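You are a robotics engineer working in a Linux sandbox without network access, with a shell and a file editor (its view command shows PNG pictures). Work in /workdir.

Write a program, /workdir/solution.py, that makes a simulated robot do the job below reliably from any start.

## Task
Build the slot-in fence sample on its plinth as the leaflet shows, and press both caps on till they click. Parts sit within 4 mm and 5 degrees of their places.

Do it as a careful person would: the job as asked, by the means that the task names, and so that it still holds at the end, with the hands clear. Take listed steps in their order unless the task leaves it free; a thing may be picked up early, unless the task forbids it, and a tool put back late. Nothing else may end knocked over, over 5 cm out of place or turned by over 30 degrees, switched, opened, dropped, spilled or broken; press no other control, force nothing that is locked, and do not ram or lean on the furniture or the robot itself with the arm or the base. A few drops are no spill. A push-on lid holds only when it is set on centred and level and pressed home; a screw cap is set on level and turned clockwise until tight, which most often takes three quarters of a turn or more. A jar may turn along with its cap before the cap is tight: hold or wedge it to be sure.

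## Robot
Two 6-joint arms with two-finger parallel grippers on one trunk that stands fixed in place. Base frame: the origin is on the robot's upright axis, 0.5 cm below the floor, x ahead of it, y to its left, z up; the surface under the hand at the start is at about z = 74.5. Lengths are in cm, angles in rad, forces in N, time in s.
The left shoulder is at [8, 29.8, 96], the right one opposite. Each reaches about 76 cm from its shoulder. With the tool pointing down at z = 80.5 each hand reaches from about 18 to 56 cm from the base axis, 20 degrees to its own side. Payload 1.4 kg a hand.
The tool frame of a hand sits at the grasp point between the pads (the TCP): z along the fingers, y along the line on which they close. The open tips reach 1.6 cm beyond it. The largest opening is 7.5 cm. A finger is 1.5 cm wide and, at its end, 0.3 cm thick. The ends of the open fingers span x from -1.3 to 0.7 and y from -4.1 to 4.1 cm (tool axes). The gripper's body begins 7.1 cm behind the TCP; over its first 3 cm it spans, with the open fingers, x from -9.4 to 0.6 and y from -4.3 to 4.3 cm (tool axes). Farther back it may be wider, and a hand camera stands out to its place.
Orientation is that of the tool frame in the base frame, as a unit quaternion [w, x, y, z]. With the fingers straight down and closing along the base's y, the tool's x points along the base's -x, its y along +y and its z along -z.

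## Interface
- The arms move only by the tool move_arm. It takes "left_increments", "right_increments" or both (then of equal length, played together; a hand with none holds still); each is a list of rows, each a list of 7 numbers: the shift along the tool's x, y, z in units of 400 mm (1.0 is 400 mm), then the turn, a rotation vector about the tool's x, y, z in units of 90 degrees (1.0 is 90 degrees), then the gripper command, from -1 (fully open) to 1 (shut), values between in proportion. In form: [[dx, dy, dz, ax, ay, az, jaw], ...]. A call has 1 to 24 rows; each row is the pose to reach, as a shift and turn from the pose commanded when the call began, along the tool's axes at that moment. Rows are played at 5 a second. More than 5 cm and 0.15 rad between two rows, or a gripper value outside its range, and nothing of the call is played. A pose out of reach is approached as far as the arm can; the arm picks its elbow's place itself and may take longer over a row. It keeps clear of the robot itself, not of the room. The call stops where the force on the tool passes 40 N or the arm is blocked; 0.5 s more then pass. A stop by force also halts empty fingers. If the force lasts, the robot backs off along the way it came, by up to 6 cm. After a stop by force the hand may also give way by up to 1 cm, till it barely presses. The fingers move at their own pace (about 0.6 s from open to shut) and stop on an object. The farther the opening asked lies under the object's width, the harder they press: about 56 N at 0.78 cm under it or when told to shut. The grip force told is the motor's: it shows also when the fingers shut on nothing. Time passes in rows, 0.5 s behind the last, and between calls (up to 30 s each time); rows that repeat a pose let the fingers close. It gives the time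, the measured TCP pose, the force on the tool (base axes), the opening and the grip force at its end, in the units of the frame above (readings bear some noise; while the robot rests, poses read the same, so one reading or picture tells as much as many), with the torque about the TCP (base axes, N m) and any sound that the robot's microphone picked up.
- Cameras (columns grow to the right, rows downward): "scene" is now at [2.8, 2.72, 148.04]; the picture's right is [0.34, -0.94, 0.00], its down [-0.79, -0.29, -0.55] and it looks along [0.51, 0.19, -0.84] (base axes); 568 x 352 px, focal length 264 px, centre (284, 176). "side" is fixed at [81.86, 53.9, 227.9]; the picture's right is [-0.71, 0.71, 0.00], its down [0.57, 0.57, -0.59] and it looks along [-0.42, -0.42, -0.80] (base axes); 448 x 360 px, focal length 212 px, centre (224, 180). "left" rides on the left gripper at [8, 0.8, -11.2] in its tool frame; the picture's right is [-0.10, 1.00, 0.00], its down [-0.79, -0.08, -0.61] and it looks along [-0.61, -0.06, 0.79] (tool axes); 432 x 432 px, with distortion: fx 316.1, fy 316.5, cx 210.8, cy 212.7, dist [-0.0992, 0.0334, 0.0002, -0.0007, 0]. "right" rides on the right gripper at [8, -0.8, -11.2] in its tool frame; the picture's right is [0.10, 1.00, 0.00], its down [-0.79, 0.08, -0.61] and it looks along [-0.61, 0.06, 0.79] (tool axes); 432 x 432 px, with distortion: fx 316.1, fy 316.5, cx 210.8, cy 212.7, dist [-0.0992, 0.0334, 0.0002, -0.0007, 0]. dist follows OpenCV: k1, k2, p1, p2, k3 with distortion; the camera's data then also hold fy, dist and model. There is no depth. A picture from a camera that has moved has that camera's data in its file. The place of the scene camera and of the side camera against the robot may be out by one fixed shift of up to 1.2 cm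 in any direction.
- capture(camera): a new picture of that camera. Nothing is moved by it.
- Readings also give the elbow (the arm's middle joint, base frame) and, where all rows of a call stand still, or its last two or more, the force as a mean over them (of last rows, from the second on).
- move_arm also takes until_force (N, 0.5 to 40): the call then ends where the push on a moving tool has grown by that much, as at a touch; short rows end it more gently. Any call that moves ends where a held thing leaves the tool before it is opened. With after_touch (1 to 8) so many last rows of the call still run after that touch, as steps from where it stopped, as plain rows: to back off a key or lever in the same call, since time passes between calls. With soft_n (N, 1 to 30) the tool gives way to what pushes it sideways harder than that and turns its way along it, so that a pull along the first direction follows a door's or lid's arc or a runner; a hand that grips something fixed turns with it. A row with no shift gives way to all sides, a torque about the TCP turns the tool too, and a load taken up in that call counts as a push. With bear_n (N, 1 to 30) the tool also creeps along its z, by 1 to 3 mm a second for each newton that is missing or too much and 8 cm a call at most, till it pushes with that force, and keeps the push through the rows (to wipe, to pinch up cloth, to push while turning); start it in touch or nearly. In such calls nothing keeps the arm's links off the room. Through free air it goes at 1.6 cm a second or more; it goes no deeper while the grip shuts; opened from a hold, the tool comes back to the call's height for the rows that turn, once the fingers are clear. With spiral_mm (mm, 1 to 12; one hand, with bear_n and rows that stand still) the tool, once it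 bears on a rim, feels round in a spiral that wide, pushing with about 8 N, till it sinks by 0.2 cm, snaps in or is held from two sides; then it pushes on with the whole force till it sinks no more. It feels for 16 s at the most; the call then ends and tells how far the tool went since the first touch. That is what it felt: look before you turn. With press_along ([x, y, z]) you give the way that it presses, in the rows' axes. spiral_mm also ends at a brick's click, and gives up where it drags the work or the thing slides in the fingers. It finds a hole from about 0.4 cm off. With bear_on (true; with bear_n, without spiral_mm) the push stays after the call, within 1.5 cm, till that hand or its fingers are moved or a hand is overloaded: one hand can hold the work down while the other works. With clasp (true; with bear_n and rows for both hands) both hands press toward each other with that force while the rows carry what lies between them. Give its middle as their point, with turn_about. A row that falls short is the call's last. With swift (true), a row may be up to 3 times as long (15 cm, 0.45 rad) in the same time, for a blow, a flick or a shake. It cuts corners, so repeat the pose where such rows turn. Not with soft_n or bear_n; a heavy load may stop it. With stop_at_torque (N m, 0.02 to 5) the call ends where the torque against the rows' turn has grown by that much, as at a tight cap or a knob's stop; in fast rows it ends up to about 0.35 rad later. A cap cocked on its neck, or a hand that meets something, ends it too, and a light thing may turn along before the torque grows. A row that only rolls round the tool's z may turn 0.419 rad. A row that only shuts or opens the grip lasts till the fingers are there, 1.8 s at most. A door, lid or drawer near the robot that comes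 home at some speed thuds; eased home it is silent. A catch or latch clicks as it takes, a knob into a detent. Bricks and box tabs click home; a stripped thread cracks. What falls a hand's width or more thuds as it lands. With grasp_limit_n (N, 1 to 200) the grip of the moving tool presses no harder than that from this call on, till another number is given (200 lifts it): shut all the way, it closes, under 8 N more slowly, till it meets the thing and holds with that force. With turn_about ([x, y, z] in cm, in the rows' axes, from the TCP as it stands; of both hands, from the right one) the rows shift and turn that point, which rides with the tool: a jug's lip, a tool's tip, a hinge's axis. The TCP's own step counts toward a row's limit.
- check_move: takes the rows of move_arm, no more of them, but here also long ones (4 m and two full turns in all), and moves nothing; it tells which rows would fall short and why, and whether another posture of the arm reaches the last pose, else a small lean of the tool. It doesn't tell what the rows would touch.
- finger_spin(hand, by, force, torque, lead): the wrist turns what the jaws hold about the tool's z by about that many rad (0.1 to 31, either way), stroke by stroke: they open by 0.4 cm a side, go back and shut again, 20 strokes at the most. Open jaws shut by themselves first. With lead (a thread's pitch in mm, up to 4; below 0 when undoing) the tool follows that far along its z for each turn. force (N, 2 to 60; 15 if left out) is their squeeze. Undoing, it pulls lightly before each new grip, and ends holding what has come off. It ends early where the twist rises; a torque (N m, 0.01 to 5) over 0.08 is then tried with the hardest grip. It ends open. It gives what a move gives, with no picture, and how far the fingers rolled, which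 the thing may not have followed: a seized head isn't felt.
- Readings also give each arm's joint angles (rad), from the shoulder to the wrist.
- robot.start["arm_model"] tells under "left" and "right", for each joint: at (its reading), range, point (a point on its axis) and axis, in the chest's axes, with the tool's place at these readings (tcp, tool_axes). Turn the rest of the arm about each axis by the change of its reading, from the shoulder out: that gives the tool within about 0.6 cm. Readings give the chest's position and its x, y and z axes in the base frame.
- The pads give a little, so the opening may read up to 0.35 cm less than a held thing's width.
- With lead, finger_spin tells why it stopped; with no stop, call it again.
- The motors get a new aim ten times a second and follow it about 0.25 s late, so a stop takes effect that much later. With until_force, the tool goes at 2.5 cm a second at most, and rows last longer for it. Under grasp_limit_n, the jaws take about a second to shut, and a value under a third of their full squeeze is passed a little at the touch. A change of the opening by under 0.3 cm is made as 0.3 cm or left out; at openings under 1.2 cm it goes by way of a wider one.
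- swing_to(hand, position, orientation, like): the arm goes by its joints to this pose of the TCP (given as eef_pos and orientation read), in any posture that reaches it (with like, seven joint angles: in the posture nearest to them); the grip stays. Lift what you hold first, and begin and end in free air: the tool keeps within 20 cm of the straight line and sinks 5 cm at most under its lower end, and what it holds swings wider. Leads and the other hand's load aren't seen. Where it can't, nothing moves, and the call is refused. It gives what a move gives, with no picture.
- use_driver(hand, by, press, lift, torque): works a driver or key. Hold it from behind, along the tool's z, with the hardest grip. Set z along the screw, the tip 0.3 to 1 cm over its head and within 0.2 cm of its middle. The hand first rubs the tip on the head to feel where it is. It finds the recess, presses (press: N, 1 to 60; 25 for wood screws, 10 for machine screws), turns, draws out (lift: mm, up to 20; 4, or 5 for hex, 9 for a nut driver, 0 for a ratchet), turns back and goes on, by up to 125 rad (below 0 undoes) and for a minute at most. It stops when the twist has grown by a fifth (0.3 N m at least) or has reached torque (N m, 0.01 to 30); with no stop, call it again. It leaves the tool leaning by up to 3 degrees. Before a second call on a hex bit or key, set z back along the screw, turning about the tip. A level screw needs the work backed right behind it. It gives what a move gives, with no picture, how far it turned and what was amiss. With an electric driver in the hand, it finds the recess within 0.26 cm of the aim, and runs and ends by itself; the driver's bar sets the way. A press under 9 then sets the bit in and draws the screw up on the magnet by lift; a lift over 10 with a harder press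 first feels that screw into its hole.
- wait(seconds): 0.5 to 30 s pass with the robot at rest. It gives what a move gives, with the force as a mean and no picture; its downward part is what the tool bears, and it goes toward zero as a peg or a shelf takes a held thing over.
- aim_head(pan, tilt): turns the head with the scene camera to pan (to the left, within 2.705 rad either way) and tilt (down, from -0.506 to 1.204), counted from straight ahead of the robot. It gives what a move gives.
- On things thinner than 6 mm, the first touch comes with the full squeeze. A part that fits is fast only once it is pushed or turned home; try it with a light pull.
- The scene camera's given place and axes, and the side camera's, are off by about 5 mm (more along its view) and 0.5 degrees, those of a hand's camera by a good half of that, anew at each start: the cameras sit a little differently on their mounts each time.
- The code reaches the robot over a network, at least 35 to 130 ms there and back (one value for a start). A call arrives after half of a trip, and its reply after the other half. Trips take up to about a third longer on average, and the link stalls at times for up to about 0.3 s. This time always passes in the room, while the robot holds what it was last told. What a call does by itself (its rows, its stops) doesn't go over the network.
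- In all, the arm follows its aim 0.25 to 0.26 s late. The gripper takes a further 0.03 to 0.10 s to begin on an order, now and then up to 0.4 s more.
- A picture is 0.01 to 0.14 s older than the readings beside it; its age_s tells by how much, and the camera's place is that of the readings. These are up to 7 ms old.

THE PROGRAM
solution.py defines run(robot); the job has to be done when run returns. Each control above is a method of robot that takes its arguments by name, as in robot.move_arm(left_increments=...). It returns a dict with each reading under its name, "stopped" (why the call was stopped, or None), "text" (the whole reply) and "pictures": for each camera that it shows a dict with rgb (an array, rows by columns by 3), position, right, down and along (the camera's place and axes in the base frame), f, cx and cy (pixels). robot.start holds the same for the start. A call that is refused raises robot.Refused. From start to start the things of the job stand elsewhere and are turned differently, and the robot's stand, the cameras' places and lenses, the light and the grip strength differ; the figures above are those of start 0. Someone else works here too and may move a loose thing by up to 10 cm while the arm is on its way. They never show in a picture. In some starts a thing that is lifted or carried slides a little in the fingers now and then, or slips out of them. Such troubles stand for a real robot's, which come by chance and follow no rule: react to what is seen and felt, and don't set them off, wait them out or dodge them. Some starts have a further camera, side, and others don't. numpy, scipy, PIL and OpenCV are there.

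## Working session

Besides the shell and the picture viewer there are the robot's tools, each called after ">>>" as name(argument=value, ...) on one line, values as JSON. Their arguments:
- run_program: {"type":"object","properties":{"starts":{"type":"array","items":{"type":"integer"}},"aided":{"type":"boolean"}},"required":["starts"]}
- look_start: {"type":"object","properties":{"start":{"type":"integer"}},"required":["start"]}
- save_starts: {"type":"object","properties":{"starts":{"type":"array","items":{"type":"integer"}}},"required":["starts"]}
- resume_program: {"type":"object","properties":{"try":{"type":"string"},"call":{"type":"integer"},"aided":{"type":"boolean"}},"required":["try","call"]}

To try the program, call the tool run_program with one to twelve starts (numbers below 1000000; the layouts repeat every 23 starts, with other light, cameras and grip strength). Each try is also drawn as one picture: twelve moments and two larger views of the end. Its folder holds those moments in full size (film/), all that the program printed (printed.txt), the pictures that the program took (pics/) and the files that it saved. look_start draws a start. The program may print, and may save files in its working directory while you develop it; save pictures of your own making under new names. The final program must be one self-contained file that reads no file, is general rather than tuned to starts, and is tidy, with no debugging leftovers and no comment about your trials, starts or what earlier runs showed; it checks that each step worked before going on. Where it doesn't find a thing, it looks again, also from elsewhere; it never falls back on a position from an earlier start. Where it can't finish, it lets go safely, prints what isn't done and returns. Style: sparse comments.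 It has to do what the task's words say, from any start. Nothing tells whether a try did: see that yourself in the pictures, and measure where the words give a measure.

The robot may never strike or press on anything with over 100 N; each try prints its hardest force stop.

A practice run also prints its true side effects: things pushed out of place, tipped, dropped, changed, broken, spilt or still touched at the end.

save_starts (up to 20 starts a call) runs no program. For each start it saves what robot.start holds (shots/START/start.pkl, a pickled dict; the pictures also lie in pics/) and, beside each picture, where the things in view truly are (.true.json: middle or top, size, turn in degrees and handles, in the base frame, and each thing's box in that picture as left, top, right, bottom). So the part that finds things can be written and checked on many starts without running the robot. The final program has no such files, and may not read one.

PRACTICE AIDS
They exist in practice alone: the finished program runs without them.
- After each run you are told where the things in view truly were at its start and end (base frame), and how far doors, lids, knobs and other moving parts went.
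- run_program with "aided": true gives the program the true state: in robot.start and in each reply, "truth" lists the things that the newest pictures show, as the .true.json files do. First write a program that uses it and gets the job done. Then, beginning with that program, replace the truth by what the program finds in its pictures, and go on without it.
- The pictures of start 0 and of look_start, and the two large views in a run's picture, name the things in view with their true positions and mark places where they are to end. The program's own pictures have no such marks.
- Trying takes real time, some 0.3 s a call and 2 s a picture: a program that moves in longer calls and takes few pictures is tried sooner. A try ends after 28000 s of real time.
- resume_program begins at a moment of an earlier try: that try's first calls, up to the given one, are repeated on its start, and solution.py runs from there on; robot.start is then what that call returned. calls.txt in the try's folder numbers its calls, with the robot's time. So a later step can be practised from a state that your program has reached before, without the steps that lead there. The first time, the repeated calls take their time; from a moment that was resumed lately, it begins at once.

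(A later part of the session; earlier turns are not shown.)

```bash
cd /workdir && cat src/e_skill.py
```

```text
# ---------------------------------------------------------------- looking, picking up and handing over

PARKED = {'left': np.array([-1.4, -.2, 1.7, 1.2, QUARTER, 0]), 'right': np.array([-1.1, -.2, 1.7, 1.2, QUARTER, 0])}
WAITING = {'left': np.array([-.5, 0, 1.4, .9, QUARTER, 0]), 'right': np.array([.5, 0, 1.4, .9, QUARTER, 0])}
LYING_DOUBT = np.array([.25, .25, .01, .001, .001, .03])
HELD_DOUBT = np.array([.15, .02, .15, .004, .02, .004])
SPARE = 1.8


def cramp(room):
    return 4 * np.maximum(.25 - room, 0) + 15 * np.maximum(.1 - room, 0)


def grips(kind, size):
    """All the ways to hold a part: tool poses in its frame, their costs, and its width between the fingers."""
    half, out = SHAPES[kind].half * size, []
    for close, enter, free in itertools.permutations(range(3)):
        if kind == 'cap' and enter == 2:
            ways = grid([1], range(-180, 180, 10), (-1.2, 0, 1.2))
        elif kind != 'cap' and free == half.argmax():
            ways = grid((1, -1), range(-50, 51, 10), np.arange(-3, 4) * (2.8 if kind == 'post' else 2))
        else:
            continue
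        for (side, lean, along), flip in itertools.product(ways, (1, -1)):
            z, y = -side * np.eye(3)[enter], flip * np.eye(3)[close]
            pinch = along * size * np.eye(3)[free] + (half[enter] - (.7 if kind == 'cap' else .8)) * z
            T = pose(pinch, np.c_[np.cross(y, z), y, z] @ turn(1, deg(lean))) @ pose([-.15, 0, .45 - TIP])
            cost = .02 * along ** 2 + (lean / 70) ** 2
            if kind == 'cap':  # The soft wrist presses best from right above.
                cost = .3 * abs(apply(T, .7 * UP)[free]) + .15 * max(abs(apply(T, -WRIST_TO_TCP - LINK * UP)[free]) - 16, 0)
            out.append((T, cost, 2 * half[close]))
    poses, costs, widths = map(np.array, zip(*out))
    body = hand_balls('left', 0.)[FINGER_BALLS:]
    clear = (box_distance(apply(poses, body[:, :3]), np.eye(4), half) - body[:, 3]).min(1) > 1.2
    return poses[clear], costs[clear], widths[clear]


class Worker:
    def __init__(self, robot):
        self.robot, self.rng = robot, np.random.default_rng(0)
        self.world = w = World(table=74.)
        self.body = Body(robot, w)
        for hand in SIDE:
            w.mount[hand] = inv(read_pose(robot.start, hand)) @ View(w, hand, robot.start['pictures'][hand]).given

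    def posts(self):
        return sorted([t for t in self.world.known('post') if t.on == 'plinth'], key=lambda t: t.scaled[0])

    def picture(self, camera):
        return View(self.world, camera, self.robot.capture(camera=camera)['pictures'][camera])

    def spot(self, view, thing):
        """Fits a part. One that has swung in the fingers calls for a new plan."""
        if thing.on not in SIDE:
            return view.fit(thing)
        before, found = self.world.local(thing), view.refind(thing)
        if gap(before, self.world.local(thing))[1] > deg(12):
            raise Trouble(f'the {thing.kind} has swung in the fingers')
        return found

    def glance(self, camera, but=None):
        """Takes a picture and gets its bearings from the plinth and its posts."""
        w, view = self.world, self.picture(camera)
        w.loosen(w.plinth, [.02, .02, 0, 0, 0, .0005])
        if w.plinth.on and view.fit(w.plinth, least=24) is False:
            view.fit_moved(w.plinth, 3 * LYING_DOUBT, need=.85, least=100)
        for post in self.posts():
            if post is not but:
                view.fit(post, least=24)
        return view

    def go(self, hand, T, margin=2.5):
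        """Travels to a tool pose or a posture."""
        w, space = self.world, Space(self.world, hand, [self.world.posture(OTHER[hand])])
        q, room = w.reach(hand, T) if np.ndim(T) == 2 else (T, 1)
        margins = (margin, margin / 2, .6) if room > -.02 and space.clearance(q) > -.7 else ()
        if not any(self.body.travel(hand, q, space, least) for least in margins):
            print('go', hand, room, space.clearance(q), space.clearance(w.posture(hand)))  # DEV
            raise Trouble(f'the {hand} arm finds no free way')

    def park(self, *hands):
        for hand in hands:
            q = (WAITING if self.world.held(hand) else PARKED)[hand]
            if norm(self.world.posture(hand) - q) > .2:
                self.go(hand, q)

    def make_way(self, hand, postures):
        """Moves this arm toward its parking place till it is well clear of these postures of the other arm."""
        w = self.world
        way = np.linspace(w.posture(hand), PARKED[hand], 12)
        postures = [*np.linspace(w.posture(OTHER[hand]), postures[0], 4)[1:-1], *postures]
        clear = (Space(w, hand, postures, skip=w.things).clearance(way, 9.) > 3.5) & (Space(w, hand).clearance(way) > 1.5)
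        if not clear[0]:
            self.go(hand, way[clear.argmax()] if clear.any() else PARKED[hand])

    def viewpoints(self, hand, points, side, distance, spread=.3, margin=2.5, bonus=None, own=(), others=()):
        """Postures from which the hand's camera sees the points, best first; `side` points from them to the camera."""
        w, rng, n = self.world, self.rng, 20000
        away = unit(unit(side) + spread * rng.normal(size=(n, 3)) * rng.choice([1, 1, 2.2], (n, 1)))
        far = distance * np.exp(.2 * rng.normal(size=n))
        R = tool_axes(heading(-away), np.arccos(away[:, 2]), rng.uniform(-np.pi, np.pi, n))
        R = R @ rot([0, .3, 0] + rng.normal(size=(n, 3)) * [.25, .1, 0])
        tool = pose(points.mean(0) + far[:, None] * away - R @ w.mount[hand][:3, 3], R)
        Q, room = w.reach(hand, tool)
        Q, tool, away, far = (each[room > .06] for each in (Q, tool, away, far))
        p = apply(inv(tool @ w.mount[hand]), points)
        across, down = (p[..., k] / np.maximum(p[..., 2], 1) for k in (0, 1))
        seen = (abs(across) < .58) & (down > -.58) & ((down < -.17) | (abs(across) < .17) & (down < .2))
        screens = [(inv(w.place(t) @ pose(R=w.size * np.eye(3))), t.shape.solids) for t in w.known() if t not in own]
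        for T, solids in screens + [(inv(T), solids) for T, solids in arm_solids(w, OTHER[hand])]:
            eyes = apply(T, apply(tool, w.mount[hand][:3, 3]))
            seen &= ~np.array([crossed(point, eyes, solids, .1) for point in apply(T, points)]).T
        score = 4 * seen.mean(1) - norm(away - unit(side), axis=1) / spread / 3 - abs(np.log(far / distance))
        score += bonus(Q) if bonus else -.1 * norm((Q - w.posture(hand)) * LEVERS, axis=1)
        space = Space(w, hand, [w.posture(OTHER[hand]), *others], apart=2.)
        for some in np.array_split(Q[np.argsort(-score)], len(Q) // 60 + 1):
            yield from some[space.clearance(some) > margin]

    def face(self, hand, points, side, distance, margin=2.5, **options):
        """Brings the hand's camera to where it sees the points."""
        w = self.world
        if not w.held(hand):
            self.body.spread(hand, FULL_OPEN)
        for q in itertools.islice(self.viewpoints(hand, points, side, distance, margin=margin, **options), 4):
            if self.body.travel(hand, q, Space(w, hand, [w.posture(OTHER[hand])]), margin):
                return
        raise NoViewpoint('there is no place to look from')

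    def calibrate(self, hand):
        """Looks at the plinth from unlike postures, which tells the errors of the arm and of its camera."""
        w, used = self.world, []

        def unlike(Q):
            return min(len(used), 1) * .8 * norm(Q[:, None] - np.array(used or [Q[0]]), axis=-1).min(1).clip(max=1.3)

        for _ in range(11):
            points = apply(w.place(w.plinth), w.size * grid((-13, 0, 13), (-4, 4), [3]))
            side = unit(shoulder(hand) - points.mean(0)) + UP
            self.face(hand, points, side, 32, margin=3. if used else 5., spread=.6 if used else .2, bonus=unlike, own=[w.plinth])
            if self.picture(hand).fit(w.plinth, need=.7):
                used.append(w.posture(hand))
            if len(used) == 7:
                return self.park(hand)
        raise Trouble('the plinth is not made out by the ' + hand + ' camera')

    def rate(self, hand, thing, holds, widths, course):
        """What it costs to bring a part through these poses with each grip, the hand coming or going at the last."""
        w, tools = self.world, np.array(course)[:, None] @ holds
        Q, room = w.reach(hand, np.r_[tools, tools[-1:] @ pose(-5 * UP)])
        room, free = room.min(0), np.zeros(len(holds))
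        for width in np.unique(widths):
            some, balls = (widths == width) & (room > .03), hand_balls(hand, width + SPARE)
            balls[:, 3] += np.clip(-.1 * balls[:, 2], 0, .5)
            space = Space(w, hand, skip=[thing], balls=balls)
            free[some] = np.where(space.clearance(Q[:, some]).min(0) > .02, space.clearance(Q[:, some], 1.).min(0), 0)
        return np.where(free > .2, cramp(room) + np.maximum(1 - free, 0), np.inf)

    def meeting(self, thing, giver, holds, widths, first, final):
        """The cheapest hand-over: its cost, the two grips, and where the part is held for it."""
        w, rng, taker, n = self.world, self.rng, OTHER[giver], 2500
        pairs = grid(*[np.argsort(cost)[:min(70, np.isfinite(cost).sum())] for cost in (first, final)]).astype(int).reshape(-1, 2)
        best, tried = (np.inf,), 0
        for a, b in sorted(pairs, key=lambda pair: first[pair[0]] + final[pair[1]]):
            if first[a] + final[b] > best[0] or tried > 40:
                break
            A, B = hand_balls(giver, widths[a] + SPARE), hand_balls(taker, widths[b] + SPARE)
            D = pose(grid([0], [0], (0, 2, 4, 0, 0))) @ inv(holds[a]) @ holds[b] @ pose(grid([0], [0], (0, 0, 0, -2, -4)))
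            apart = (ball_distance(apply(D, B[:, :3]), A[:, :3], A[:, 3]) - B[:, 3]).min()
            if apart < .8:
                continue
            tried += 1
            T = w.place(w.plinth) @ pose(rng.uniform([-15, -26, 9], [30, -13, 22], (n, 3)), Rotation.random(n, rng).as_matrix())
            (Qa, room_a), (Qb, room_b) = (w.reach(hand, np.array([T @ holds[k], T @ holds[k] @ pose(-7 * UP)]))
                                          for hand, k in ((giver, a), (taker, b)))
            room = np.minimum(room_a, room_b).min(0)
            way = norm((Qa[0] - solve(giver, w.place(thing) @ holds[a])[0]) * LEVERS, axis=1)
            cost = first[a] + final[b] + max(1.5 - apart, 0) + 3 * np.maximum(.3 - room, 0) + .3 * way
            for k in [k for k in np.argsort(cost) if room[k] > .08 and cost[k] < best[0]][:12]:
                sides = ((giver, Qa, Qb, np.r_[A, part_balls(thing, inv(holds[a]), w.size)]), (taker, Qb, Qa, B))
                bodies = [arm_balls(hand, Q[0, k], balls[FINGER_BALLS:len(B)]) for hand, Q, _, balls in sides]
                if min(Space(w, hand, skip=[thing], balls=balls).clearance(Q[:, k]).min() for hand, Q, _, balls in sides) > 2.5 \
                        and (ball_distance(bodies[0][0], *bodies[1]) - bodies[0][1]).min() > 1.5:
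                    best = cost[k], a, b, T[k]
                    break
        return best

    def take(self, thing, hand, hold, width, back, tip=np.eye(4)):
        """Closes in on a part in stages, looking at each, and grips it. `tip` is how it tips as the fingers shut."""
        w, body = self.world, self.body
        doubt = HELD_DOUBT if thing.on in SIDE else LYING_DOUBT
        body.spread(hand, FULL_OPEN)
        for stage, distance in enumerate(back):
            T = w.place(thing) @ tip @ hold @ pose(-distance * UP)
            self.go(hand, T) if stage == 0 else body.line(hand, T, step=2.5)
            body.spread(hand, width + SPARE + 2 * abs(tip[1, 2]))
            w.loosen(thing, doubt, .6 * (stage == 0))
            if not self.spot(self.glance(hand, thing), thing):
                raise Trouble(f'the {thing.kind} is not where it was')
        body.line(hand, w.place(thing) @ tip @ hold, step=1.)
        at = inv(w.frame(hand)) @ w.place(thing) @ tip
        opening = body.grip(hand, 0)
        print('  took', thing.kind, hand, 'off', (hold @ at)[:3, 3], 'opening', opening, width)  # DEV
        if not -.5 < opening - width < .25:
            raise Trouble(f'the grip missed the {thing.kind}')
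        k = abs(at[1, :3]).argmax()
        at = pose(R=rot(np.cross(at[:3, k] * np.sign(at[1, k]), Y))) @ at
        w.put(thing, hand, pose(at[:3, 3] * [1, 0, 1], at[:3, :3]), [.2, .08, .2, .01, .025, .01])

    def pick(self, thing, hand, hold, width, tip):
        w, T = self.world, self.world.place(thing) @ tip @ hold
        far, fitted = np.arange(5, 14), thing.on == 'plinth'
        Q, room = w.reach(hand, T @ pose(-far[:, None] * UP))
        last = max(np.cumprod((room > .03) & (Space(w, hand, skip=[thing]).clearance(Q) > 1)).sum() - 1, 0)
        self.make_way(OTHER[hand], [Q[last], solve(hand, T)[0]])
        self.take(thing, hand, hold, width, (far[last], 5 if thing.kind == 'post' else 4), tip)
        self.lift_clear(hand) if fitted else self.body.line(hand, shifted(w.frame(hand), 4 * UP))

    def lift_clear(self, hand):
        """Lifts the held part free in short steps with a shake, so that no post is drawn along."""
        w, T = self.world, self.world.frame(hand)
        for height in np.arange(1.2, 25, 1.2):
            if Space(w, hand).clearance(w.posture(hand)) > .7:
                break
            self.body.settle(hand, shifted(T, height * UP), push=0.)

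    def tool_for(self, thing, T):
        return T @ inv(self.world.local(thing))

    def hand_over(self, thing, T, hold, width):
        w, giver, taker = self.world, thing.on, OTHER[thing.on]
        self.make_way(taker, [solve(giver, self.tool_for(thing, T))[0]])
        self.go(giver, self.tool_for(thing, T))
        self.take(thing, taker, hold @ pose(.4 * UP * (thing.kind != 'cap')), width, (7, 4))
        self.body.grip(giver, w.opening[giver] + SPARE)
        self.body.line(giver, w.frame(giver) @ pose(-7 * UP))

    def fetch(self, thing, courses):
        """Gets a part into a hand that can bring it along one of the courses."""
        w, T, plans = self.world, self.world.place(thing), []
        holds, costs, widths = grips(thing.kind, w.size)
        final = {hand: costs + np.min([self.rate(hand, thing, holds, widths, c) for c in courses], 0) for hand in SIDE}
        for angle in deg([0, 10, -10, 18, -18, 26, -26, 34, -34] if thing.kind in STACK and thing.on == 'table' else [0]):
            if min([plan[0] for plan in plans], default=np.inf) < 1.7 + 4 * abs(angle):
                break
            tip, shallow = pose(R=turn(0, angle)), holds @ pose(-3.2 * angle ** 2 * UP)
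            tip[:3, 3] = T[2, :3] * ((abs((T @ tip)[2, :3]) - abs(T[2, :3])) @ thing.shape.half) * w.size
            for hand in SIDE:
                first = self.rate(hand, thing, shallow, widths + 2 * abs(tip[1, 2]), [shifted(T @ tip, 4 * UP), T @ tip])
                first += costs + 4 * abs(angle)
                a = (first + final[hand]).argmin()
                plan = first[a] + final[hand][a], a, None, None
                if plan[0] > 2:
                    plan = min(plan, self.meeting(thing, hand, holds, widths, first + 1, final[OTHER[hand]]), key=lambda p: p[0])
                if plan[0] < np.inf:
                    plans.append((*plan, (hand, shallow[plan[1]], widths[plan[1]], tip)))
        if not plans:
            raise Trouble('no way to take it')
        cost, a, b, place, how = min(plans, key=lambda plan: plan[0])
        print('fetch', thing.kind, T[:3, 3], 'cost %.2f' % cost, how[0], 'tip %.0f' % np.degrees(np.arcsin(how[3][1, 2])), None if b is None else place[:3, 3])  # DEV
        self.pick(thing, *how)
        if b is not None:
            self.hand_over(thing, place, holds[b], widths[b])

    def best_course(self, thing, courses):
        w, hand = self.world, thing.on
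        Q, room = w.reach(hand, self.tool_for(thing, np.array(courses)))
        free = Space(w, hand, balls=hand_balls(hand, w.opening[hand] + .7)).clearance(Q).min(1)
        costs = cramp(room.min(1)) + np.maximum(1.3 - free, 0) + .5 * self.rng.random(len(free)) * (thing.failures > 0)
        costs[(room.min(1) < 0) | (free < -.6)] = np.inf
        if costs.min() == np.inf:
            raise Trouble(f'the {thing.kind} lies badly in the hand')
        return costs.argmin()
```

```bash
cd /workdir && cat src/b_world.py
```

```text
# ---------------------------------------------------------------- the parts, at nominal size

SOCKET_X, SOCKET_TOP, SOCKET_FLOOR = 11., 5.5, 2.7
POST_HALF, POST_LENGTH, FOOT, GROOVE_HALF, WEB_HALF = 2., 22.7, 3.1, 1., .87
BAR_LENGTH, BAR_THICK, SLAT_HEIGHT = 19.9, 1.8, 3.
CAP_HALF, CAP_HEIGHT, SKIRT, CAP_DEPTH = 2.34, 2.2, 1.2, .78
BEVEL = .055
POST_TOP = SOCKET_FLOOR + POST_LENGTH
STACK = ['rail', 'larch', 'larch', 'larch', 'teal', 'larch', 'rail']


def span(half, middle=0.):
    return middle - half, middle + half


def ring(x, y, z):
    c = [(x[0], y[0], z), (x[1], y[0], z), (x[1], y[1], z), (x[0], y[1], z)]
    return [(c[i - 1], c[i]) for i in range(4)]


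def uprights(x, y, z):
    return [((a, b, z[0]), (a, b, z[1])) for a in x for b in y]


def wires(x, y, z):
    return ring(x, y, z[0]) + ring(x, y, z[1]) + uprights(x, y, z)


class Shape:
    """Convex solids, and edges: the `tinted` ones bound faces of the part's own colour."""

    def __init__(self, solids, tinted, plain=()):
        self.solids = [faces(corners) for corners in solids]
        self.edges = np.array(list(tinted) + list(plain), float)
        self.tinted = np.arange(len(self.edges)) < len(tinted)
        self.half, corners = np.ptp(np.concatenate(solids), axis=0) / 2, self.edges[:12].reshape(-1, 3)
        self.block = np.array([corners.max(0) + corners.min(0), np.ptp(corners, axis=0)]) / 2
        slender = self.half.max() > 4 * np.median(self.half)
        self.ends = (abs(unit(self.edges[:, 1] - self.edges[:, 0]))[:, self.half.argmax()] < .5) & slender


def plinth_shape():
    board = span(17.05), span(6.02), (.49, 2.26)
    solids, plain = [grid(*board)], ring(span(5.5), (-5.1, -3.1), 2.28)
    for x in (-SOCKET_X, SOCKET_X):
        plate, socket = (span(4.02, x), span(4.02), (2.26, 2.68)), (span(2.45, x), span(2.45), (2.68, SOCKET_TOP))
        solids += [grid(*plate), grid(*socket[:2], (2.68, SOCKET_TOP - .1))]
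        plain += ring(*plate[:2], 2.68) + uprights(*socket) + ring(*socket[:2], SOCKET_TOP)
    return Shape(solids, wires(*board), plain)


def post_shape():
    w, low, top = span(POST_HALF - BEVEL), BEVEL - POST_LENGTH / 2, POST_LENGTH / 2 - BEVEL
    foot, z = (w, w, (low, low + FOOT - BEVEL)), (low + FOOT - BEVEL, top)
    flanges = [(w, (GROOVE_HALF, w[1]), z), (w, (w[0], -GROOVE_HALF), z)]
    solids = [grid(*b) for b in flanges + [foot, (span(WEB_HALF), span(GROOVE_HALF), z)]]
    tinted = ring(w, w, z[0]) + uprights(w, w, z) + [e for f in flanges for e in ring(*f[:2], top)]
    return Shape(solids, tinted, uprights(*foot) + ring(w, w, low))


def bar_shape(height):
    box = span(BAR_LENGTH / 2 - BEVEL / 2), span(BAR_THICK / 2 - BEVEL), span(height / 2 - BEVEL)
    return Shape([grid(*box)], wires(*box))


def cap_shape():
    w, low = span(CAP_HALF), -CAP_HEIGHT / 2
    skirt, apex = (w, w, (low, low + SKIRT)), (0, 0, -low)
    return Shape([np.vstack([grid(*skirt), apex])], wires(*skirt) + [(c, apex) for c in grid(w, w, [low + SKIRT])])


def finger_corners(width, side):
    corners = [(.6, 0, TIP), (-.3, 0, TIP), (.6, .3, TIP), (-.3, .3, TIP), (.7, 0, -5.9), (-5.6, 0, -5.9), (.7, 2.5, -5.9),
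               (-5.6, 2.5, -5.9)]
    return (np.array(corners) + [0, width / 2, 0]) * [1, side, 1]


SHAPES = {'plinth': plinth_shape(), 'post': post_shape(), 'rail': bar_shape(BAR_THICK), 'larch': bar_shape(SLAT_HEIGHT),
          'teal': bar_shape(SLAT_HEIGHT), 'cap': cap_shape()}
RAIL_FACE = span(BAR_LENGTH / 2), span(BAR_THICK / 2 - BEVEL)
RAIL_TOP = Shape([grid(*RAIL_FACE, span(.01, BAR_THICK / 2 - BEVEL))], ring(*RAIL_FACE, BAR_THICK / 2 - BEVEL))
CORNERS, BOX_EDGES = grid(*[span(1)] * 3), np.array(wires(*[span(1)] * 3))
PLINTH_BOXES = [((0, 0, 1.35), (17.1, 6.1, 1.35))] + [((x, 0, 4), (2.5, 2.5, 1.5)) for x in (-SOCKET_X, SOCKET_X)]
HAND_SOLIDS = [faces(grid(*b)) for b in [((-9.8, 1.6), span(5.), (-10, -6)), (span(3.6, -4.4), span(3.6), (-21, -10))]]
CAMERA_SOLID = faces(grid((0, 11), span(2.8), (-15, -10)))
LINK_SOLIDS = [(1, faces(grid(span(4.5), span(4.5), (0, 31)))), (2, faces(grid((-10, 3), span(4.5), (-4, 27)))),
               (3, faces(grid((-10, 4), span(4), (-4, 11))))]
ON_EDGE = [np.eye(3), turn(0, QUARTER)]
STANCES = {'plinth': [np.eye(3)], 'rail': [np.eye(3)], 'larch': ON_EDGE, 'teal': ON_EDGE, 'cap': [np.eye(3)],
           'post': [np.eye(3), turn(1, QUARTER), turn(1, -QUARTER)]}


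def rest_height(kind, R):
    return 0. if kind == 'plinth' else -(SHAPES[kind].edges @ R[2]).min()


def lookalikes(kind, R):
    if kind != 'post':
        return turn(2, heading(R[:, 0])) @ STANCES[kind]
    if R[2, 2] > .5:
        return R @ turn(2, np.arange(8) * np.pi / 8)
    return [turn(2, a) @ R @ turn(2, b) for a, b in grid((0, np.pi), (0, QUARTER))]


# ---------------------------------------------------------------- what is believed about the world

JOINT_ERRORS = {'offset': deg([1.5, 1.5, 1.5, 3, 3, 3]), 'gain': [.01, .02, .01, .008, .008, .004],
                'sag': [1e-6, .002, .002, .007, .008, .008], 'sine': [.004] * 6, 'cosine': [.004] * 6,
                'backlash': [.001] * 6, 'slop': [.0015, .0015, .002, .003, .003, .003]}
USUAL_BACKLASH = np.array([-.0025, -.001, 0, 0, -.0005, -.002])
USUAL_POSTURE = np.array([.4, .5, 1.5, .4, QUARTER, 0])


class Thing:
    def __init__(self, kind, slot):
        self.kind, self.slot, self.shape = kind, slot, SHAPES[kind]
        self.on, self.at, self.scaled = None, np.eye(4), np.zeros(3)
        self.found_by, self.failures, self.failures_when_taken = None, 0, 0


class World:
    """One Gaussian belief over the arms' and cameras' errors, the parts' size, the table and every part's pose."""

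    def __init__(self, table):
        self.x, self.P = np.zeros(0), np.zeros((0, 0))
        self.slots = {'size': self.extend([.05], 1.), 'table': self.extend([.9], table),
                      'scene': self.extend([.8, .8, .8, .01, .01, .01])}
        for hand in SIDE:
            self.slots[hand, 'camera'] = self.extend([.25, .25, .45, .005, .005, .005])
            for name, sigma in JOINT_ERRORS.items():
                self.slots[hand, name] = self.extend(sigma, USUAL_BACKLASH if name == 'backlash' else 0.)
        self.things = [Thing(kind, self.extend([1e-4] * 6)) for kind in ['plinth', 'post', 'post', *STACK, 'cap', 'cap']]
        self.plinth, self.prior = self.things[0], (self.x, self.P)
        self.q, self.way, self.opening, self.mount = {}, {hand: np.zeros(6) for hand in SIDE}, {}, {}
        self.forget()

    def forget(self):
        self.x, self.P, self.fixtures = self.prior[0].copy(), self.prior[1].copy(), [MAST, BEAM]
        for thing in self.things:
            thing.on = None

    def extend(self, sigma, value=0.):
        n = len(self.x)
        self.x, self.P = np.r_[self.x, value + np.zeros(len(sigma))], np.pad(self.P, (0, len(sigma)))
        self.doubt(slice(n, None), sigma)
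        return slice(n, len(self.x))

    def doubt(self, slot, sigma):
        self.P[slot, slot] += np.diag(np.square(sigma)) if np.ndim(sigma) == 1 else sigma

    def get(self, name, x=None):
        return (self.x if x is None else x)[..., self.slots[name]]

    @property
    def size(self):
        return self.get('size')[0]

    @property
    def table(self):
        return self.get('table')[0]

    def moved(self, hand, q):
        """Takes new joint readings; the unexplained part of the arm's error fades with the way travelled."""
        step = q - self.q.get(hand, q)
        self.q[hand] = q
        self.way[hand] = np.clip(self.way[hand] + step / .002, -1, 1)
        slot, keep = self.slots[hand, 'slop'], np.exp(-norm(step) / 1.5 - .1 * (abs(step) > .001))
        self.x[slot] *= keep
        self.P[slot] *= keep[:, None]
        self.P[:, slot] *= keep
        self.doubt(slot, np.sqrt(1 - keep ** 2) * JOINT_ERRORS['slop'])

    def joint_error(self, hand, q, x=None):
        factors = 1, q - USUAL_POSTURE, weight_torques(hand, q), np.sin(2 * q), np.cos(2 * q), self.way[hand], 1
        return sum(self.get((hand, name), x) * f for name, f in zip(JOINT_ERRORS, factors))

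    def posture(self, hand, x=None):
        return self.q[hand] + self.joint_error(hand, self.q[hand], x)

    def frame(self, name, x=None):
        if name in SIDE:
            return tool_at(name, self.posture(name, x))
        return self.place(self.plinth, x) if name == 'plinth' else pose(self.get('table', x) * UP)

    def local(self, thing, x=None):
        d, at = (self.x if x is None else x)[..., thing.slot], thing.at
        return pose(at[:3, 3] + d[..., :3] + self.get('size', x) * thing.scaled, rot(d[..., 3:]) @ at[:3, :3])

    def place(self, thing, x=None):
        return self.frame(thing.on, x) @ self.local(thing, x)

    def reach(self, hand, T):
        """As solve, with the room that is left to the true joints and to their commands alike."""
        q, room = solve(hand, T)
        commanded = q - self.get((hand, 'offset'))
        spare = np.minimum(commanded - LIMITS[:, 0], LIMITS[:, 1] - commanded).min(-1)
        return q, np.minimum(room, np.minimum(spare, .96 - np.cos(commanded[..., 2] - FORE_BEND)))

    def spread(self, measure):
        """The standard deviations of what a function of the state gives."""
        L = np.linalg.cholesky(self.P + 1e-14 * np.eye(len(self.x)))
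        return norm(measure(self.x + 1e-3 * L.T) - measure(self.x), axis=0) / 1e-3

    def loosen(self, thing, sigma, lengthwise=0.):
        """Allows for the part having moved by this much, and along its length by more."""
        along = np.r_[self.local(thing)[:3, thing.shape.half.argmax()], 0, 0, 0] * lengthwise * thing.shape.ends.any()
        self.doubt(thing.slot, np.diag(np.square(sigma)) + np.outer(along, along))

    def put(self, thing, on, at, sigma, scaled=(0, 0, 0)):
        """Starts a part's pose afresh: `at` in the frame `on`, plus an offset that scales with the parts."""
        thing.on, thing.at, thing.scaled = on, at, np.array(scaled, float)
        self.x[thing.slot] = self.P[thing.slot] = self.P[:, thing.slot] = 0
        self.doubt(thing.slot, sigma)

    def put_on_table(self, thing, T, spread, swing):
        self.put(thing, 'table', pose(T[:3, 3] * [1, 1, 0], T[:3, :3]), [spread, spread, .01, .001, .001, swing],
                 rest_height(thing.kind, T[:3, :3]) * UP)

    def known(self, kind=None):
        return [t for t in self.things if t.on and (t.on != 'plinth' or self.plinth.on) and kind in (None, t.kind)]

    def held(self, hand):
        return next((t for t in self.things if t.on == hand), None)

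    def boxes(self, thing):
        T, s = self.place(thing), self.size
        if thing is not self.plinth:
            return [(T, thing.shape.half * s)]
        return [(T @ pose(s * np.array(middle)), s * np.array(half)) for middle, half in PLINTH_BOXES]
```

```bash
cd /workdir && cat src/d_motion.py && cat src/z_dev.py && cat tools/fa.py && cat src/x9.py
```

```text
# ---------------------------------------------------------------- moving

STIFFNESS = np.array([80., 80., 80., 10., 10., 10.])
FRICTION = np.array([.004, .007, .007, .009, .008, .006])
LOCAL_LAG = np.array([.0015, .002, .002, .004, .002, .002])
WEIGHTS = {'post': 2.4, 'rail': 1., 'larch': .6, 'teal': .6, 'cap': .4}
LEVERS = np.array([1., 1., .8, .5, .4, .3])
SHAKE = np.linspace([2.2, 2., -2., 3., 3., 3.], [.9, .9, -.9, 1., 1., 1.], 14) * (-1) ** np.arange(14)[:, None]


class Trouble(Exception):
    """A step did not go as it should."""


class NoViewpoint(Trouble):
    """A camera cannot be brought to where it would see what is asked."""


def read_pose(reply, hand):
    w, x, y, z = reply[hand + '_orientation']
    return pose(reply[hand + '_eef_pos'], Rotation.from_quat([x, y, z, w]).as_matrix())


def in_steps(hand, postures, step, swing):
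    """Fills in postures between the given ones, so that the tool moves and turns by no more than this in a step."""
    out = []
    for a, b in zip(postures, postures[1:]):
        for n in itertools.count(1):
            T = tool_at(hand, np.linspace(a, b, n + 1))
            moved, turned = gap(T[:-1], T[1:])
            if moved.max() <= step and turned.max() <= swing:
                break
        out += list(np.linspace(a, b, n + 1)[1:])
    return np.array(out)


def part_balls(thing, T, size):
    half = thing.shape.half * size
    radius = np.sort(half)[:2].mean() if thing.kind != 'cap' else half[2]
    centres = grid(*[np.linspace(-max(h - radius, 0), max(h - radius, 0), int(np.ceil(h / radius * 1.3 - .6))) for h in half])
    return np.c_[apply(T, centres), np.full(len(centres), radius * 1.15)]


def laden_balls(world, hand):
    balls, held = hand_balls(hand, world.opening[hand] if world.held(hand) else FULL_OPEN), world.held(hand)
    return np.r_[balls, part_balls(held, world.local(held), world.size)] if held else balls


class Space:
    """The room that one arm has among all that is known; `others` are postures of the other arm to keep clear of."""

    def __init__(self, world, hand, others=(), skip=(), balls=None, apart=.5):
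        self.hand, self.table, self.apart = hand, world.table, apart
        self.balls = laden_balls(world, hand) if balls is None else balls
        self.boxes = world.fixtures + [box for t in world.known() if t not in skip and t.on not in SIDE for box in world.boxes(t)]
        self.others = [arm_balls(OTHER[hand], q, laden_balls(world, OTHER[hand])) for q in others]

    def clearance(self, q, floor=0.):
        centres, radii = arm_balls(self.hand, q, self.balls)
        d, n = centres[..., 2] - self.table + floor, len(self.balls)
        for own in (centres[..., n:n + 3, :], radii[n]), (shoulder(self.hand)[None], 7.):
            d[..., :n] = np.minimum(d[..., :n], ball_distance(centres[..., :n, :], *own))
        for T, half in self.boxes:
            d = np.minimum(d, box_distance(centres, T, half))
        for other in self.others:
            d = np.minimum(d, ball_distance(centres, *other) - self.apart)
        return (d - radii).min(-1)

    def route(self, start, goal, margin, rng):
        """Postures that lead from start to goal, found by growing a tree from either end; None if there are none."""
        ends = np.array([start, goal])
        allowed = self.clearance(ends) - .1

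        def free(a, b):
            Q = np.linspace(a, b, 2 + int(norm((b - a) * LEVERS) / .025))
            need = np.minimum(margin, (allowed + 4 * norm((Q[:, None] - ends) * LEVERS, axis=-1)).min(1))
            solved, room = solve(self.hand, tool_at(self.hand, Q))
            return (room > -.02).all() and abs(solved - Q).max() < .01 and (self.clearance(Q) > need).all()

        def grow(tree, target, limit):
            way = min(tree, key=lambda way: norm((way[-1] - target) * LEVERS))
            q = way[-1] + (target - way[-1]) * min(1, limit / (norm((target - way[-1]) * LEVERS) + 1e-9))
            if free(way[-1], q):
                tree.append(way + [q])
                return tree[-1]

        if free(start, goal):
            return [start, goal]
        trees = [[start]], [[goal]]
        for k in range(900):
            target = ends[rng.integers(2)] + rng.normal(0, rng.choice([.15, .4, .8]), 6)
            near = grow(trees[k % 2], target.clip(LIMITS[:, 0] + .05, LIMITS[:, 1] - .05), .3)
            far = near and grow(trees[1 - k % 2], near[-1], 9.)
            if far:
                way = (far + near[-2::-1]) if k % 2 else (near + far[-2::-1])
                short = way[:1]
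                while len(way) > 1:
                    way = way[next(j for j in range(len(way) - 1, 0, -1) if j == 1 or free(way[0], way[j])):]
                    short.append(way[0])
                return short
        return None


class Lag:
    """Learns how far each joint stays behind its command, through friction, its own weight and the load's."""

    def __init__(self):
        ones, weights = np.ones(6), np.array(list(WEIGHTS.values()))
        self.x = np.r_[np.tile(np.r_[FRICTION, .05 * ones, 0 * ones, 0 * ones], 2), weights]
        self.P = np.diag(np.r_[np.tile(np.r_[.4 * FRICTION, .04 * ones, .03 * ones, .001 * ones], 2), .1 * weights + .4] ** 2)

    def terms(self, hand, q, way, load):
        A, first, sag = np.zeros((6, len(self.x))), 24 * (hand == 'right'), weight_torques(hand, q) / STIFFNESS
        A[:, first:first + 24] = np.hstack([np.diag(way), np.diag(way * abs(sag)), np.diag(sag), np.eye(6)])
        if load:
            A[:, 48 + list(WEIGHTS).index(load[0])] = torques(hand, q, [(6, load[1], UP)]) / STIFFNESS
        return A

    def expect(self, *case):
        return self.terms(*case) @ self.x

    def forget(self, hand):
        """Drops what held only near the posture that the arm is leaving."""
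        local = np.arange(18, 24) + 24 * (hand == 'right')
        self.x[local] = self.P[local] = self.P[:, local] = 0
        self.P[local, local] = LOCAL_LAG ** 2

    def learn(self, lag, noise, joints, *case):
        A = self.terms(*case)[joints]
        miss, S = lag[joints] - A @ self.x, A @ self.P @ A.T
        S += np.diag(np.maximum(noise ** 2, miss ** 2 / 4 - S.diagonal()))
        K = self.P @ A.T @ inv(S)
        self.x, self.P = self.x + K @ miss, self.P - K @ A @ self.P


class Body:
    """Moves the arms to true poses, allowing for their errors and for their soft, sticking joints."""

    def __init__(self, robot, world):
        self.robot, self.world, self.rng, self.lag = robot, world, np.random.default_rng(0), Lag()
        self.clicks = 0
        self.take(robot.start)
        self.aim, self.unsure = dict(world.q), set(SIDE)
        self.jaw, self.way = {hand: -1. for hand in SIDE}, {hand: np.zeros(6) for hand in SIDE}

    def take(self, reply):
        self.reply = reply
        self.clicks += any(sound in str(reply.get('heard')) for sound in ('snap', 'click'))
        for hand in SIDE:
            self.world.moved(hand, np.delete(reply[hand + '_joint angles'], 2))
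            self.world.opening[hand] = reply[hand + '_opening']

    def load(self, hand):
        held = self.world.held(hand)
        return held and (held.kind, self.world.local(held)[:3, 3])

    def strain(self, hand, q, push):
        """How far the joints give when the held part, or else the fingertips, push down with this force."""
        load = self.load(hand)
        return torques(hand, q, [(6, load[1] if load else TIP * UP, -push * UP)]) / STIFFNESS if push else 0.

    def anchor(self, hand):
        """Rows count from the commanded pose, which is not told. Commanding a pose outright makes it known."""
        q = self.world.q[hand] + self.lag.expect(hand, self.world.q[hand], self.way[hand], self.load(hand))
        T = tool_at(hand, q)
        far, turned = gap(T, tool_at(hand, self.aim[hand]))
        if hand not in self.unsure and far < .6 and turned < .022:
            return
        print('  anchor', hand, hand in self.unsure, '%.2f %.3f' % (far, turned))  # DEV
        try:
            self.take(self.robot.swing_to(hand=hand, position=T[:3, 3].tolist(), like=np.insert(q, 2, 0).tolist(),
                                          orientation=np.roll(Rotation.from_matrix(T[:3, :3]).as_quat(), 1).tolist()))
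        except self.robot.Refused:
            return
        self.aim[hand] = q
        self.unsure.discard(hand)

    def play(self, hand, aims):
        """Commands these postures row by row."""
        aims = in_steps(hand, [self.aim[hand], *aims], 4.8, .14)
        for first in range(0, len(aims), 24):
            part = aims[first:first + 24]
            D = inv(tool_at(hand, self.aim[hand])) @ tool_at(hand, part)
            rows = np.c_[D[:, :3, 3] / 40, rotvec(D[:, :3, :3]) / QUARTER, np.full(len(D), self.jaw[hand])]
            try:
                self.take(self.robot.move_arm(**{hand + '_increments': rows.tolist()}))
            except self.robot.Refused as refusal:
                raise Trouble(f'a move was refused: {refusal}')
            self.aim[hand] = part[-1]
            if self.reply['stopped'] or any(hand + ' hand' in key for key in self.reply):
                self.aim, self.unsure = dict(self.world.q), set(SIDE)
                raise Trouble(self.reply['stopped'] or f'the {hand} arm fell short')
            if any(self.emptied(either) for either in SIDE):
                raise Trouble('a part has slipped out')

    def emptied(self, hand):
        return self.world.held(hand) and self.world.opening[hand] < 1.

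    def follow(self, hand, postures, push=None):
        """Goes through true postures, aiming each joint beyond its goal by its lag. `push`: N downward, when in touch."""
        w, load, aims = self.world, self.load(hand), []
        at, way, run = w.posture(hand), self.way[hand], np.zeros(6)
        for q, force in zip(postures, np.zeros(len(postures)) + (0. if push is None else push)):
            step = np.where(abs(q - at) > .002, q - at, 0)
            run = np.where(step * run < 0, step, run + step)
            way, at = np.where(step, np.sign(step), way), at + step
            error = w.joint_error(hand, q) + w.get((hand, 'backlash')) * np.where(run, way - w.way[hand], 0)
            aims.append(q - error + self.lag.expect(hand, q, way, load) + self.strain(hand, q, force))
        self.way[hand] = way
        self.play(hand, aims + aims[-1:])
        w.way[hand] = np.where(abs(run) > .008, way, w.way[hand])
        if push is None and abs(run).max() > .015:
            self.lag.learn(self.aim[hand] - w.q[hand], .0045, abs(run) > .015, hand, at, way, load)

    def carry(self, hand, postures):
        """Goes through free air and feels whether the held part catches, as a post does that has slid down."""
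        held = self.world.held(hand)
        for some in postures[:, None] if held and held.kind == 'post' else [postures]:
            self.follow(hand, some)
            far, turned = gap(self.world.frame(hand), tool_at(hand, some[-1]))
            if held and (far > 1. or turned > .04): print('  behind %.2f %.3f' % (far, turned))  # DEV
            if held and (far > 1.8 or turned > .07):
                raise Trouble(f'the {held.kind} has caught on something')

    def straight(self, hand, poses, step):
        poses, path = [self.world.frame(hand), *poses], []
        for A, B in zip(poses, poses[1:]):
            far, turned = gap(A, B)
            path += list(between(A, B, 1 + int(max(far, turned * 16) / step)))
        Q, room = solve(hand, np.array(path))
        if room.min() < -.02:
            raise Trouble('a straight move is out of reach')
        return Q

    def line(self, hand, *poses, step=1.5, push=None):
        postures = self.straight(hand, poses, step)
        self.carry(hand, postures) if push is None else self.follow(hand, postures, push)

    def settle(self, hand, T, push=None):
        """Goes to a pose close by with a fading shake, which leaves each joint in the middle of its friction."""
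        w, q, load, still = self.world, self.straight(hand, [T], 9.)[-1], self.load(hand), np.zeros(6)
        rest = self.lag.expect(hand, q, still, load)
        friction = np.maximum(self.lag.expect(hand, q, still + 1, load) - rest, FRICTION / 2)
        aim = q - w.joint_error(hand, q) + rest + self.strain(hand, q, push)
        self.way[hand] = still
        self.play(hand, [*(aim + SHAKE * friction), aim])
        if push is None:
            self.lag.learn(aim - w.q[hand], .0014, still == 0, hand, q, still, load)

    def travel(self, hand, goal, space, margin):
        """Goes round all that is in the way. False if no way is found."""
        way = space.route(self.world.posture(hand), goal, margin, self.rng)
        if way is None:
            return False
        self.anchor(hand)
        self.lag.forget(hand)
        step = 3. if self.world.held(hand) else 4.
        legs = [in_steps(hand, leg, step, step / 30) for leg in zip(way, way[1:])]
        self.carry(hand, np.concatenate([np.r_[leg, leg[-1:]] for leg in legs]))
        self.anchor(hand)
        return True

    def spread(self, hand, width):
        """Sets the opening for the moves to come."""
        self.jaw[hand] = float(np.clip(1 - 2 * width / FULL_OPEN, -1, 1))

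    def grip(self, hand, width):
        self.spread(hand, width)
        self.play(hand, [self.aim[hand]] * 2)
        return self.world.opening[hand]


import pickle, copy, time, traceback
KIND={'fence plinth':'plinth','grooved post':'post','fence rail':'rail','larch slat':'larch','teal slat':'teal','pyramid cap':'cap'}
np.set_printoptions(precision=2,suppress=True,linewidth=220)
LOG=dict(looks=[],moves=[])
say=print; DEVF=open('dev.txt','w')
SHOWN=[0]
def flush():
    for k in range(SHOWN[0],len(LOG['looks'])):
        l=LOG['looks'][k]; say('  look',k,'@',l['n'],l['cam'][0],' '.join(l['notes'][:14]),file=DEVF,flush=True)
    SHOWN[0]=len(LOG['looks'])
def print(*a,**k): flush(); say(*a,file=DEVF,flush=True)
class Spy:
    def __init__(s,robot): s.r=robot; s.start=robot.start; s.Refused=robot.Refused; s.n=0; s.truth=[]
    def __getattr__(s,name):
        def call(**kw):
            flush(); r=getattr(s.r,name)(**kw); s.n+=1
            if r.get('truth'): s.truth=r['truth']
            odd={k:v for k,v in r.items() if ' hand' in k or 'sound' in k or 'hear' in k}
            if r.get('stopped') or odd: print('   !',s.n,r.get('stopped'),odd)
            return r
        return call
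_match=View.match
def match(s,thing,edges,*args):
    s.last=None; ok=_match(s,thing,edges,*args); a=s.last
    if a and hasattr(s,'fits'):
        s.fits.append((ok,{k:v for k,v in a.items() if k in('u','agree','found')})); s.notes.append('%s%s n%d s%.1f %.2f z%.0f'%('+' if (edges&thing.shape.ends).any() else '| '+thing.kind,'' if ok else '!',len(a['u']),a['sigma'],a['support'],a['z']))
    return ok
View.match=match
_picture=Worker.picture
def picture(s,camera):
    pic=s.robot.capture(camera=camera)['pictures'][camera]; v=View(s.world,camera,pic); v.fits=[]; v.notes=[]
    LOG['looks'].append(dict(n=s.robot.n,cam=camera,pic={**pic,'rgb':cv2.imencode('.jpg',pic['rgb'],[cv2.IMWRITE_JPEG_QUALITY,96,cv2.IMWRITE_JPEG_SAMPLING_FACTOR,cv2.IMWRITE_JPEG_SAMPLING_FACTOR_444])[1]},world=__import__('zlib').compress(pickle.dumps(state(s.world)),1),fits=v.fits,notes=v.notes,truth=s.robot.truth))
    return v
Worker.picture=picture
def state(w): return dict(x=w.x,L=np.linalg.cholesky(w.P+1e-14*np.eye(len(w.x))).astype(np.float32),q=w.q,way=w.way,opening=w.opening,mount=w.mount,fixtures=w.fixtures,things=[{k:v for k,v in t.__dict__.items() if k!='shape'} for t in w.things])
def restore(w,d):
    for k,v in d.items():
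        if k!='things': setattr(w,k,v)
    w.P=w.L.astype(float)@w.L.T.astype(float)
    for t,e in zip(w.things,d['things']): t.__dict__.update(e)
    return w
_play=Body.play
def play(s,hand,aims,**kw):
    q0=s.world.q[hand]; a0=s.aim[hand]
    try: _play(s,hand,aims,**kw)
    finally: LOG['moves'].append(dict(n=s.robot.n,h=hand,q0=q0,a0=a0,aims=np.array(aims),q=s.world.q[hand],way=s.way[hand],F=s.reply[hand+'_wrist_force'],kw=kw,op=s.world.opening[hand],expect=s.lag.expect(hand,s.world.posture(hand),s.way[hand],s.load(hand)),clock=s.reply['clock']))
Body.play=play
def save(job):
    pickle.dump(LOG,open('log.pkl','wb'))
T0=time.time()
def checkpoint(job,name):
    b=job.body
    pickle.dump(dict(world=state(job.world),body=dict(aim=b.aim,jaw=b.jaw,way=b.way,unsure=b.unsure),lag=b.lag.__dict__,n=job.robot.n,name=name,job=dict(done=job.done,ruled_out=job.ruled_out)),open(name+'.pkl','wb')); save(job); print('CHECKPOINT',name,job.robot.n,'clock',b.reply['clock'],'real %.0f'%(time.time()-T0))
def resume(job):
    if 'SAVED' not in globals(): return None
    import base64,zlib
    d=pickle.loads(zlib.decompress(base64.b64decode(SAVED))); restore(job.world,d['world']); job.body.__dict__.update(d['body']); job.body.lag.__dict__.update(d['lag']); job.robot.n=d['n']; job.__dict__.update(d['job'])
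    return d['name']
def off(job,thing,T):
    D=inv(T)@job.world.place(thing); return 'off mm %s deg %s'%(10*D[:3,3],np.degrees(rotvec(D[:3,:3])))
def near(job,thing):
    p=job.world.place(thing)[:3,3]; c=[t for t in job.robot.truth if KIND.get(t['name'])==thing.kind]
    if not c: return ''
    t=min(c,key=lambda t:norm(p-t['centre'])); return 'true %s y%s t%s'%(t['centre'],t['yaw'],t['tilt'])
near_truth=near
def truths(job,kind):
    return [(t['centre'],t['yaw'],t['tilt'],t['foot_top_z']) for t in job.robot.truth if KIND.get(t['name'])==kind]
def run(robot):
    spy=Spy(robot)
    if 'SAVED' in globals(): spy.start={**robot.start,'pictures':{h:dict(right=X,down=Y,along=UP,position=X,f=1,cx=0,cy=0,rgb=np.ones((9,9,3))) for h in SIDE}}
    job=Builder(spy)
    try: experiment(job)
    except Exception as e: traceback.print_exc(file=DEVF); DEVF.flush(); say('EXC',repr(e))
    save(job)
def true_frame(job):
    c=[t for t in job.robot.truth if KIND.get(t['name'])=='plinth']
    if c: LOG['plinth']=c[0]
    t=LOG.get('plinth')
    return t and (pose([*t['centre'][:2],t['foot_top_z'][0]],turn(2,deg(t['yaw']))),t['size'][0]/34.1)
def true_off(job,thing):
    p=job.world.place(thing)[:3,3]; c=[t for t in job.robot.truth if KIND.get(t['name'])==thing.kind]; F=true_frame(job)
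    if not c or not F: return ''
    t=min(c,key=lambda t:norm(p-t['centre']))
    return 'TRUE %s y%.0f t%s'%(np.round(10*(apply(inv(F[0]),np.array(t['centre']))-job.world.size*thing.scaled),1),np.degrees(wrap(deg(t['yaw'])-heading(F[0][:3,0]),QUARTER)),t['tilt'])
from lib import *
ims=[]
for a in sys.argv[1:]:
    run,k,kind=a.split(':'); k=int(k)
    L=load(run)['looks']; assert L[k]['cam']=='scene'
    j=[i for i in range(k) if L[i]['cam']=='scene' and not any(t.on in SIDE for t in world_of(L[i]).things)][-1]
    w,v=view_of(L[k]); w0,v0=view_of(L[j])
    built=lambda w:[t for t in w.things if t.on=='plinth' or t is w.plinth]
    B=Search(v0,before=built(w0))
    tr=[t for t in L[k]['truth'] if KIND.get(t['name'])==kind]
    for t in w.known(kind):
        if t.on=='table' and min(norm(w.place(t)[:3,3]-x['centre']) for x in tr)>3: t.on=None
    t0=time.time(); S=Search(v,B,built(w)); 
    if kind=='post': w.fixtures[2:]=[S.leaflet()]
    T=S.fallen(kind); t=[t for t in w.things if t.kind==kind and not t.on][0]
    if T is None: print(a,'none',getattr(S,'score',0)); continue
    x=min(tr,key=lambda x:norm(T[:3,3]-x['centre'])); print(a,'%.2f'%S.score,T[:3,3].round(1),'tilt %.0f'%np.degrees(np.arccos(T[2,2])),x['centre'],x['tilt'],'%.1fs'%(time.time()-t0))
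    w.put(t,'table',inv(w.frame('table'))@T,[.1]*6); im=canvas(v,3); e,p,u,n,o=v.marks(t,v.seen_as(t),[])
    for q in u: cv2.circle(im,tuple(np.round((q+.5)*3-.5).astype(int)),0,(0,255,0),2)
    ims.append(cv2.getRectSubPix(im,(330,330),tuple(u.mean(0)*3)))
sheet(ims,5)
def experiment(job):
    resume(job)
    try: job.build()
    except Trouble as t: say('GAVE UP',t)
    job.insist(job.clear_away)
    job.picture('scene')
    for t in sorted([t for t in job.world.things if t.on=='plinth'],key=lambda t:t.scaled[2]): print('END',t.kind,true_off(job,t))
    say('done',job.done,'calls',job.robot.n,'looks',len(LOG['looks']),'real %.0f'%(time.time()-T0))
```

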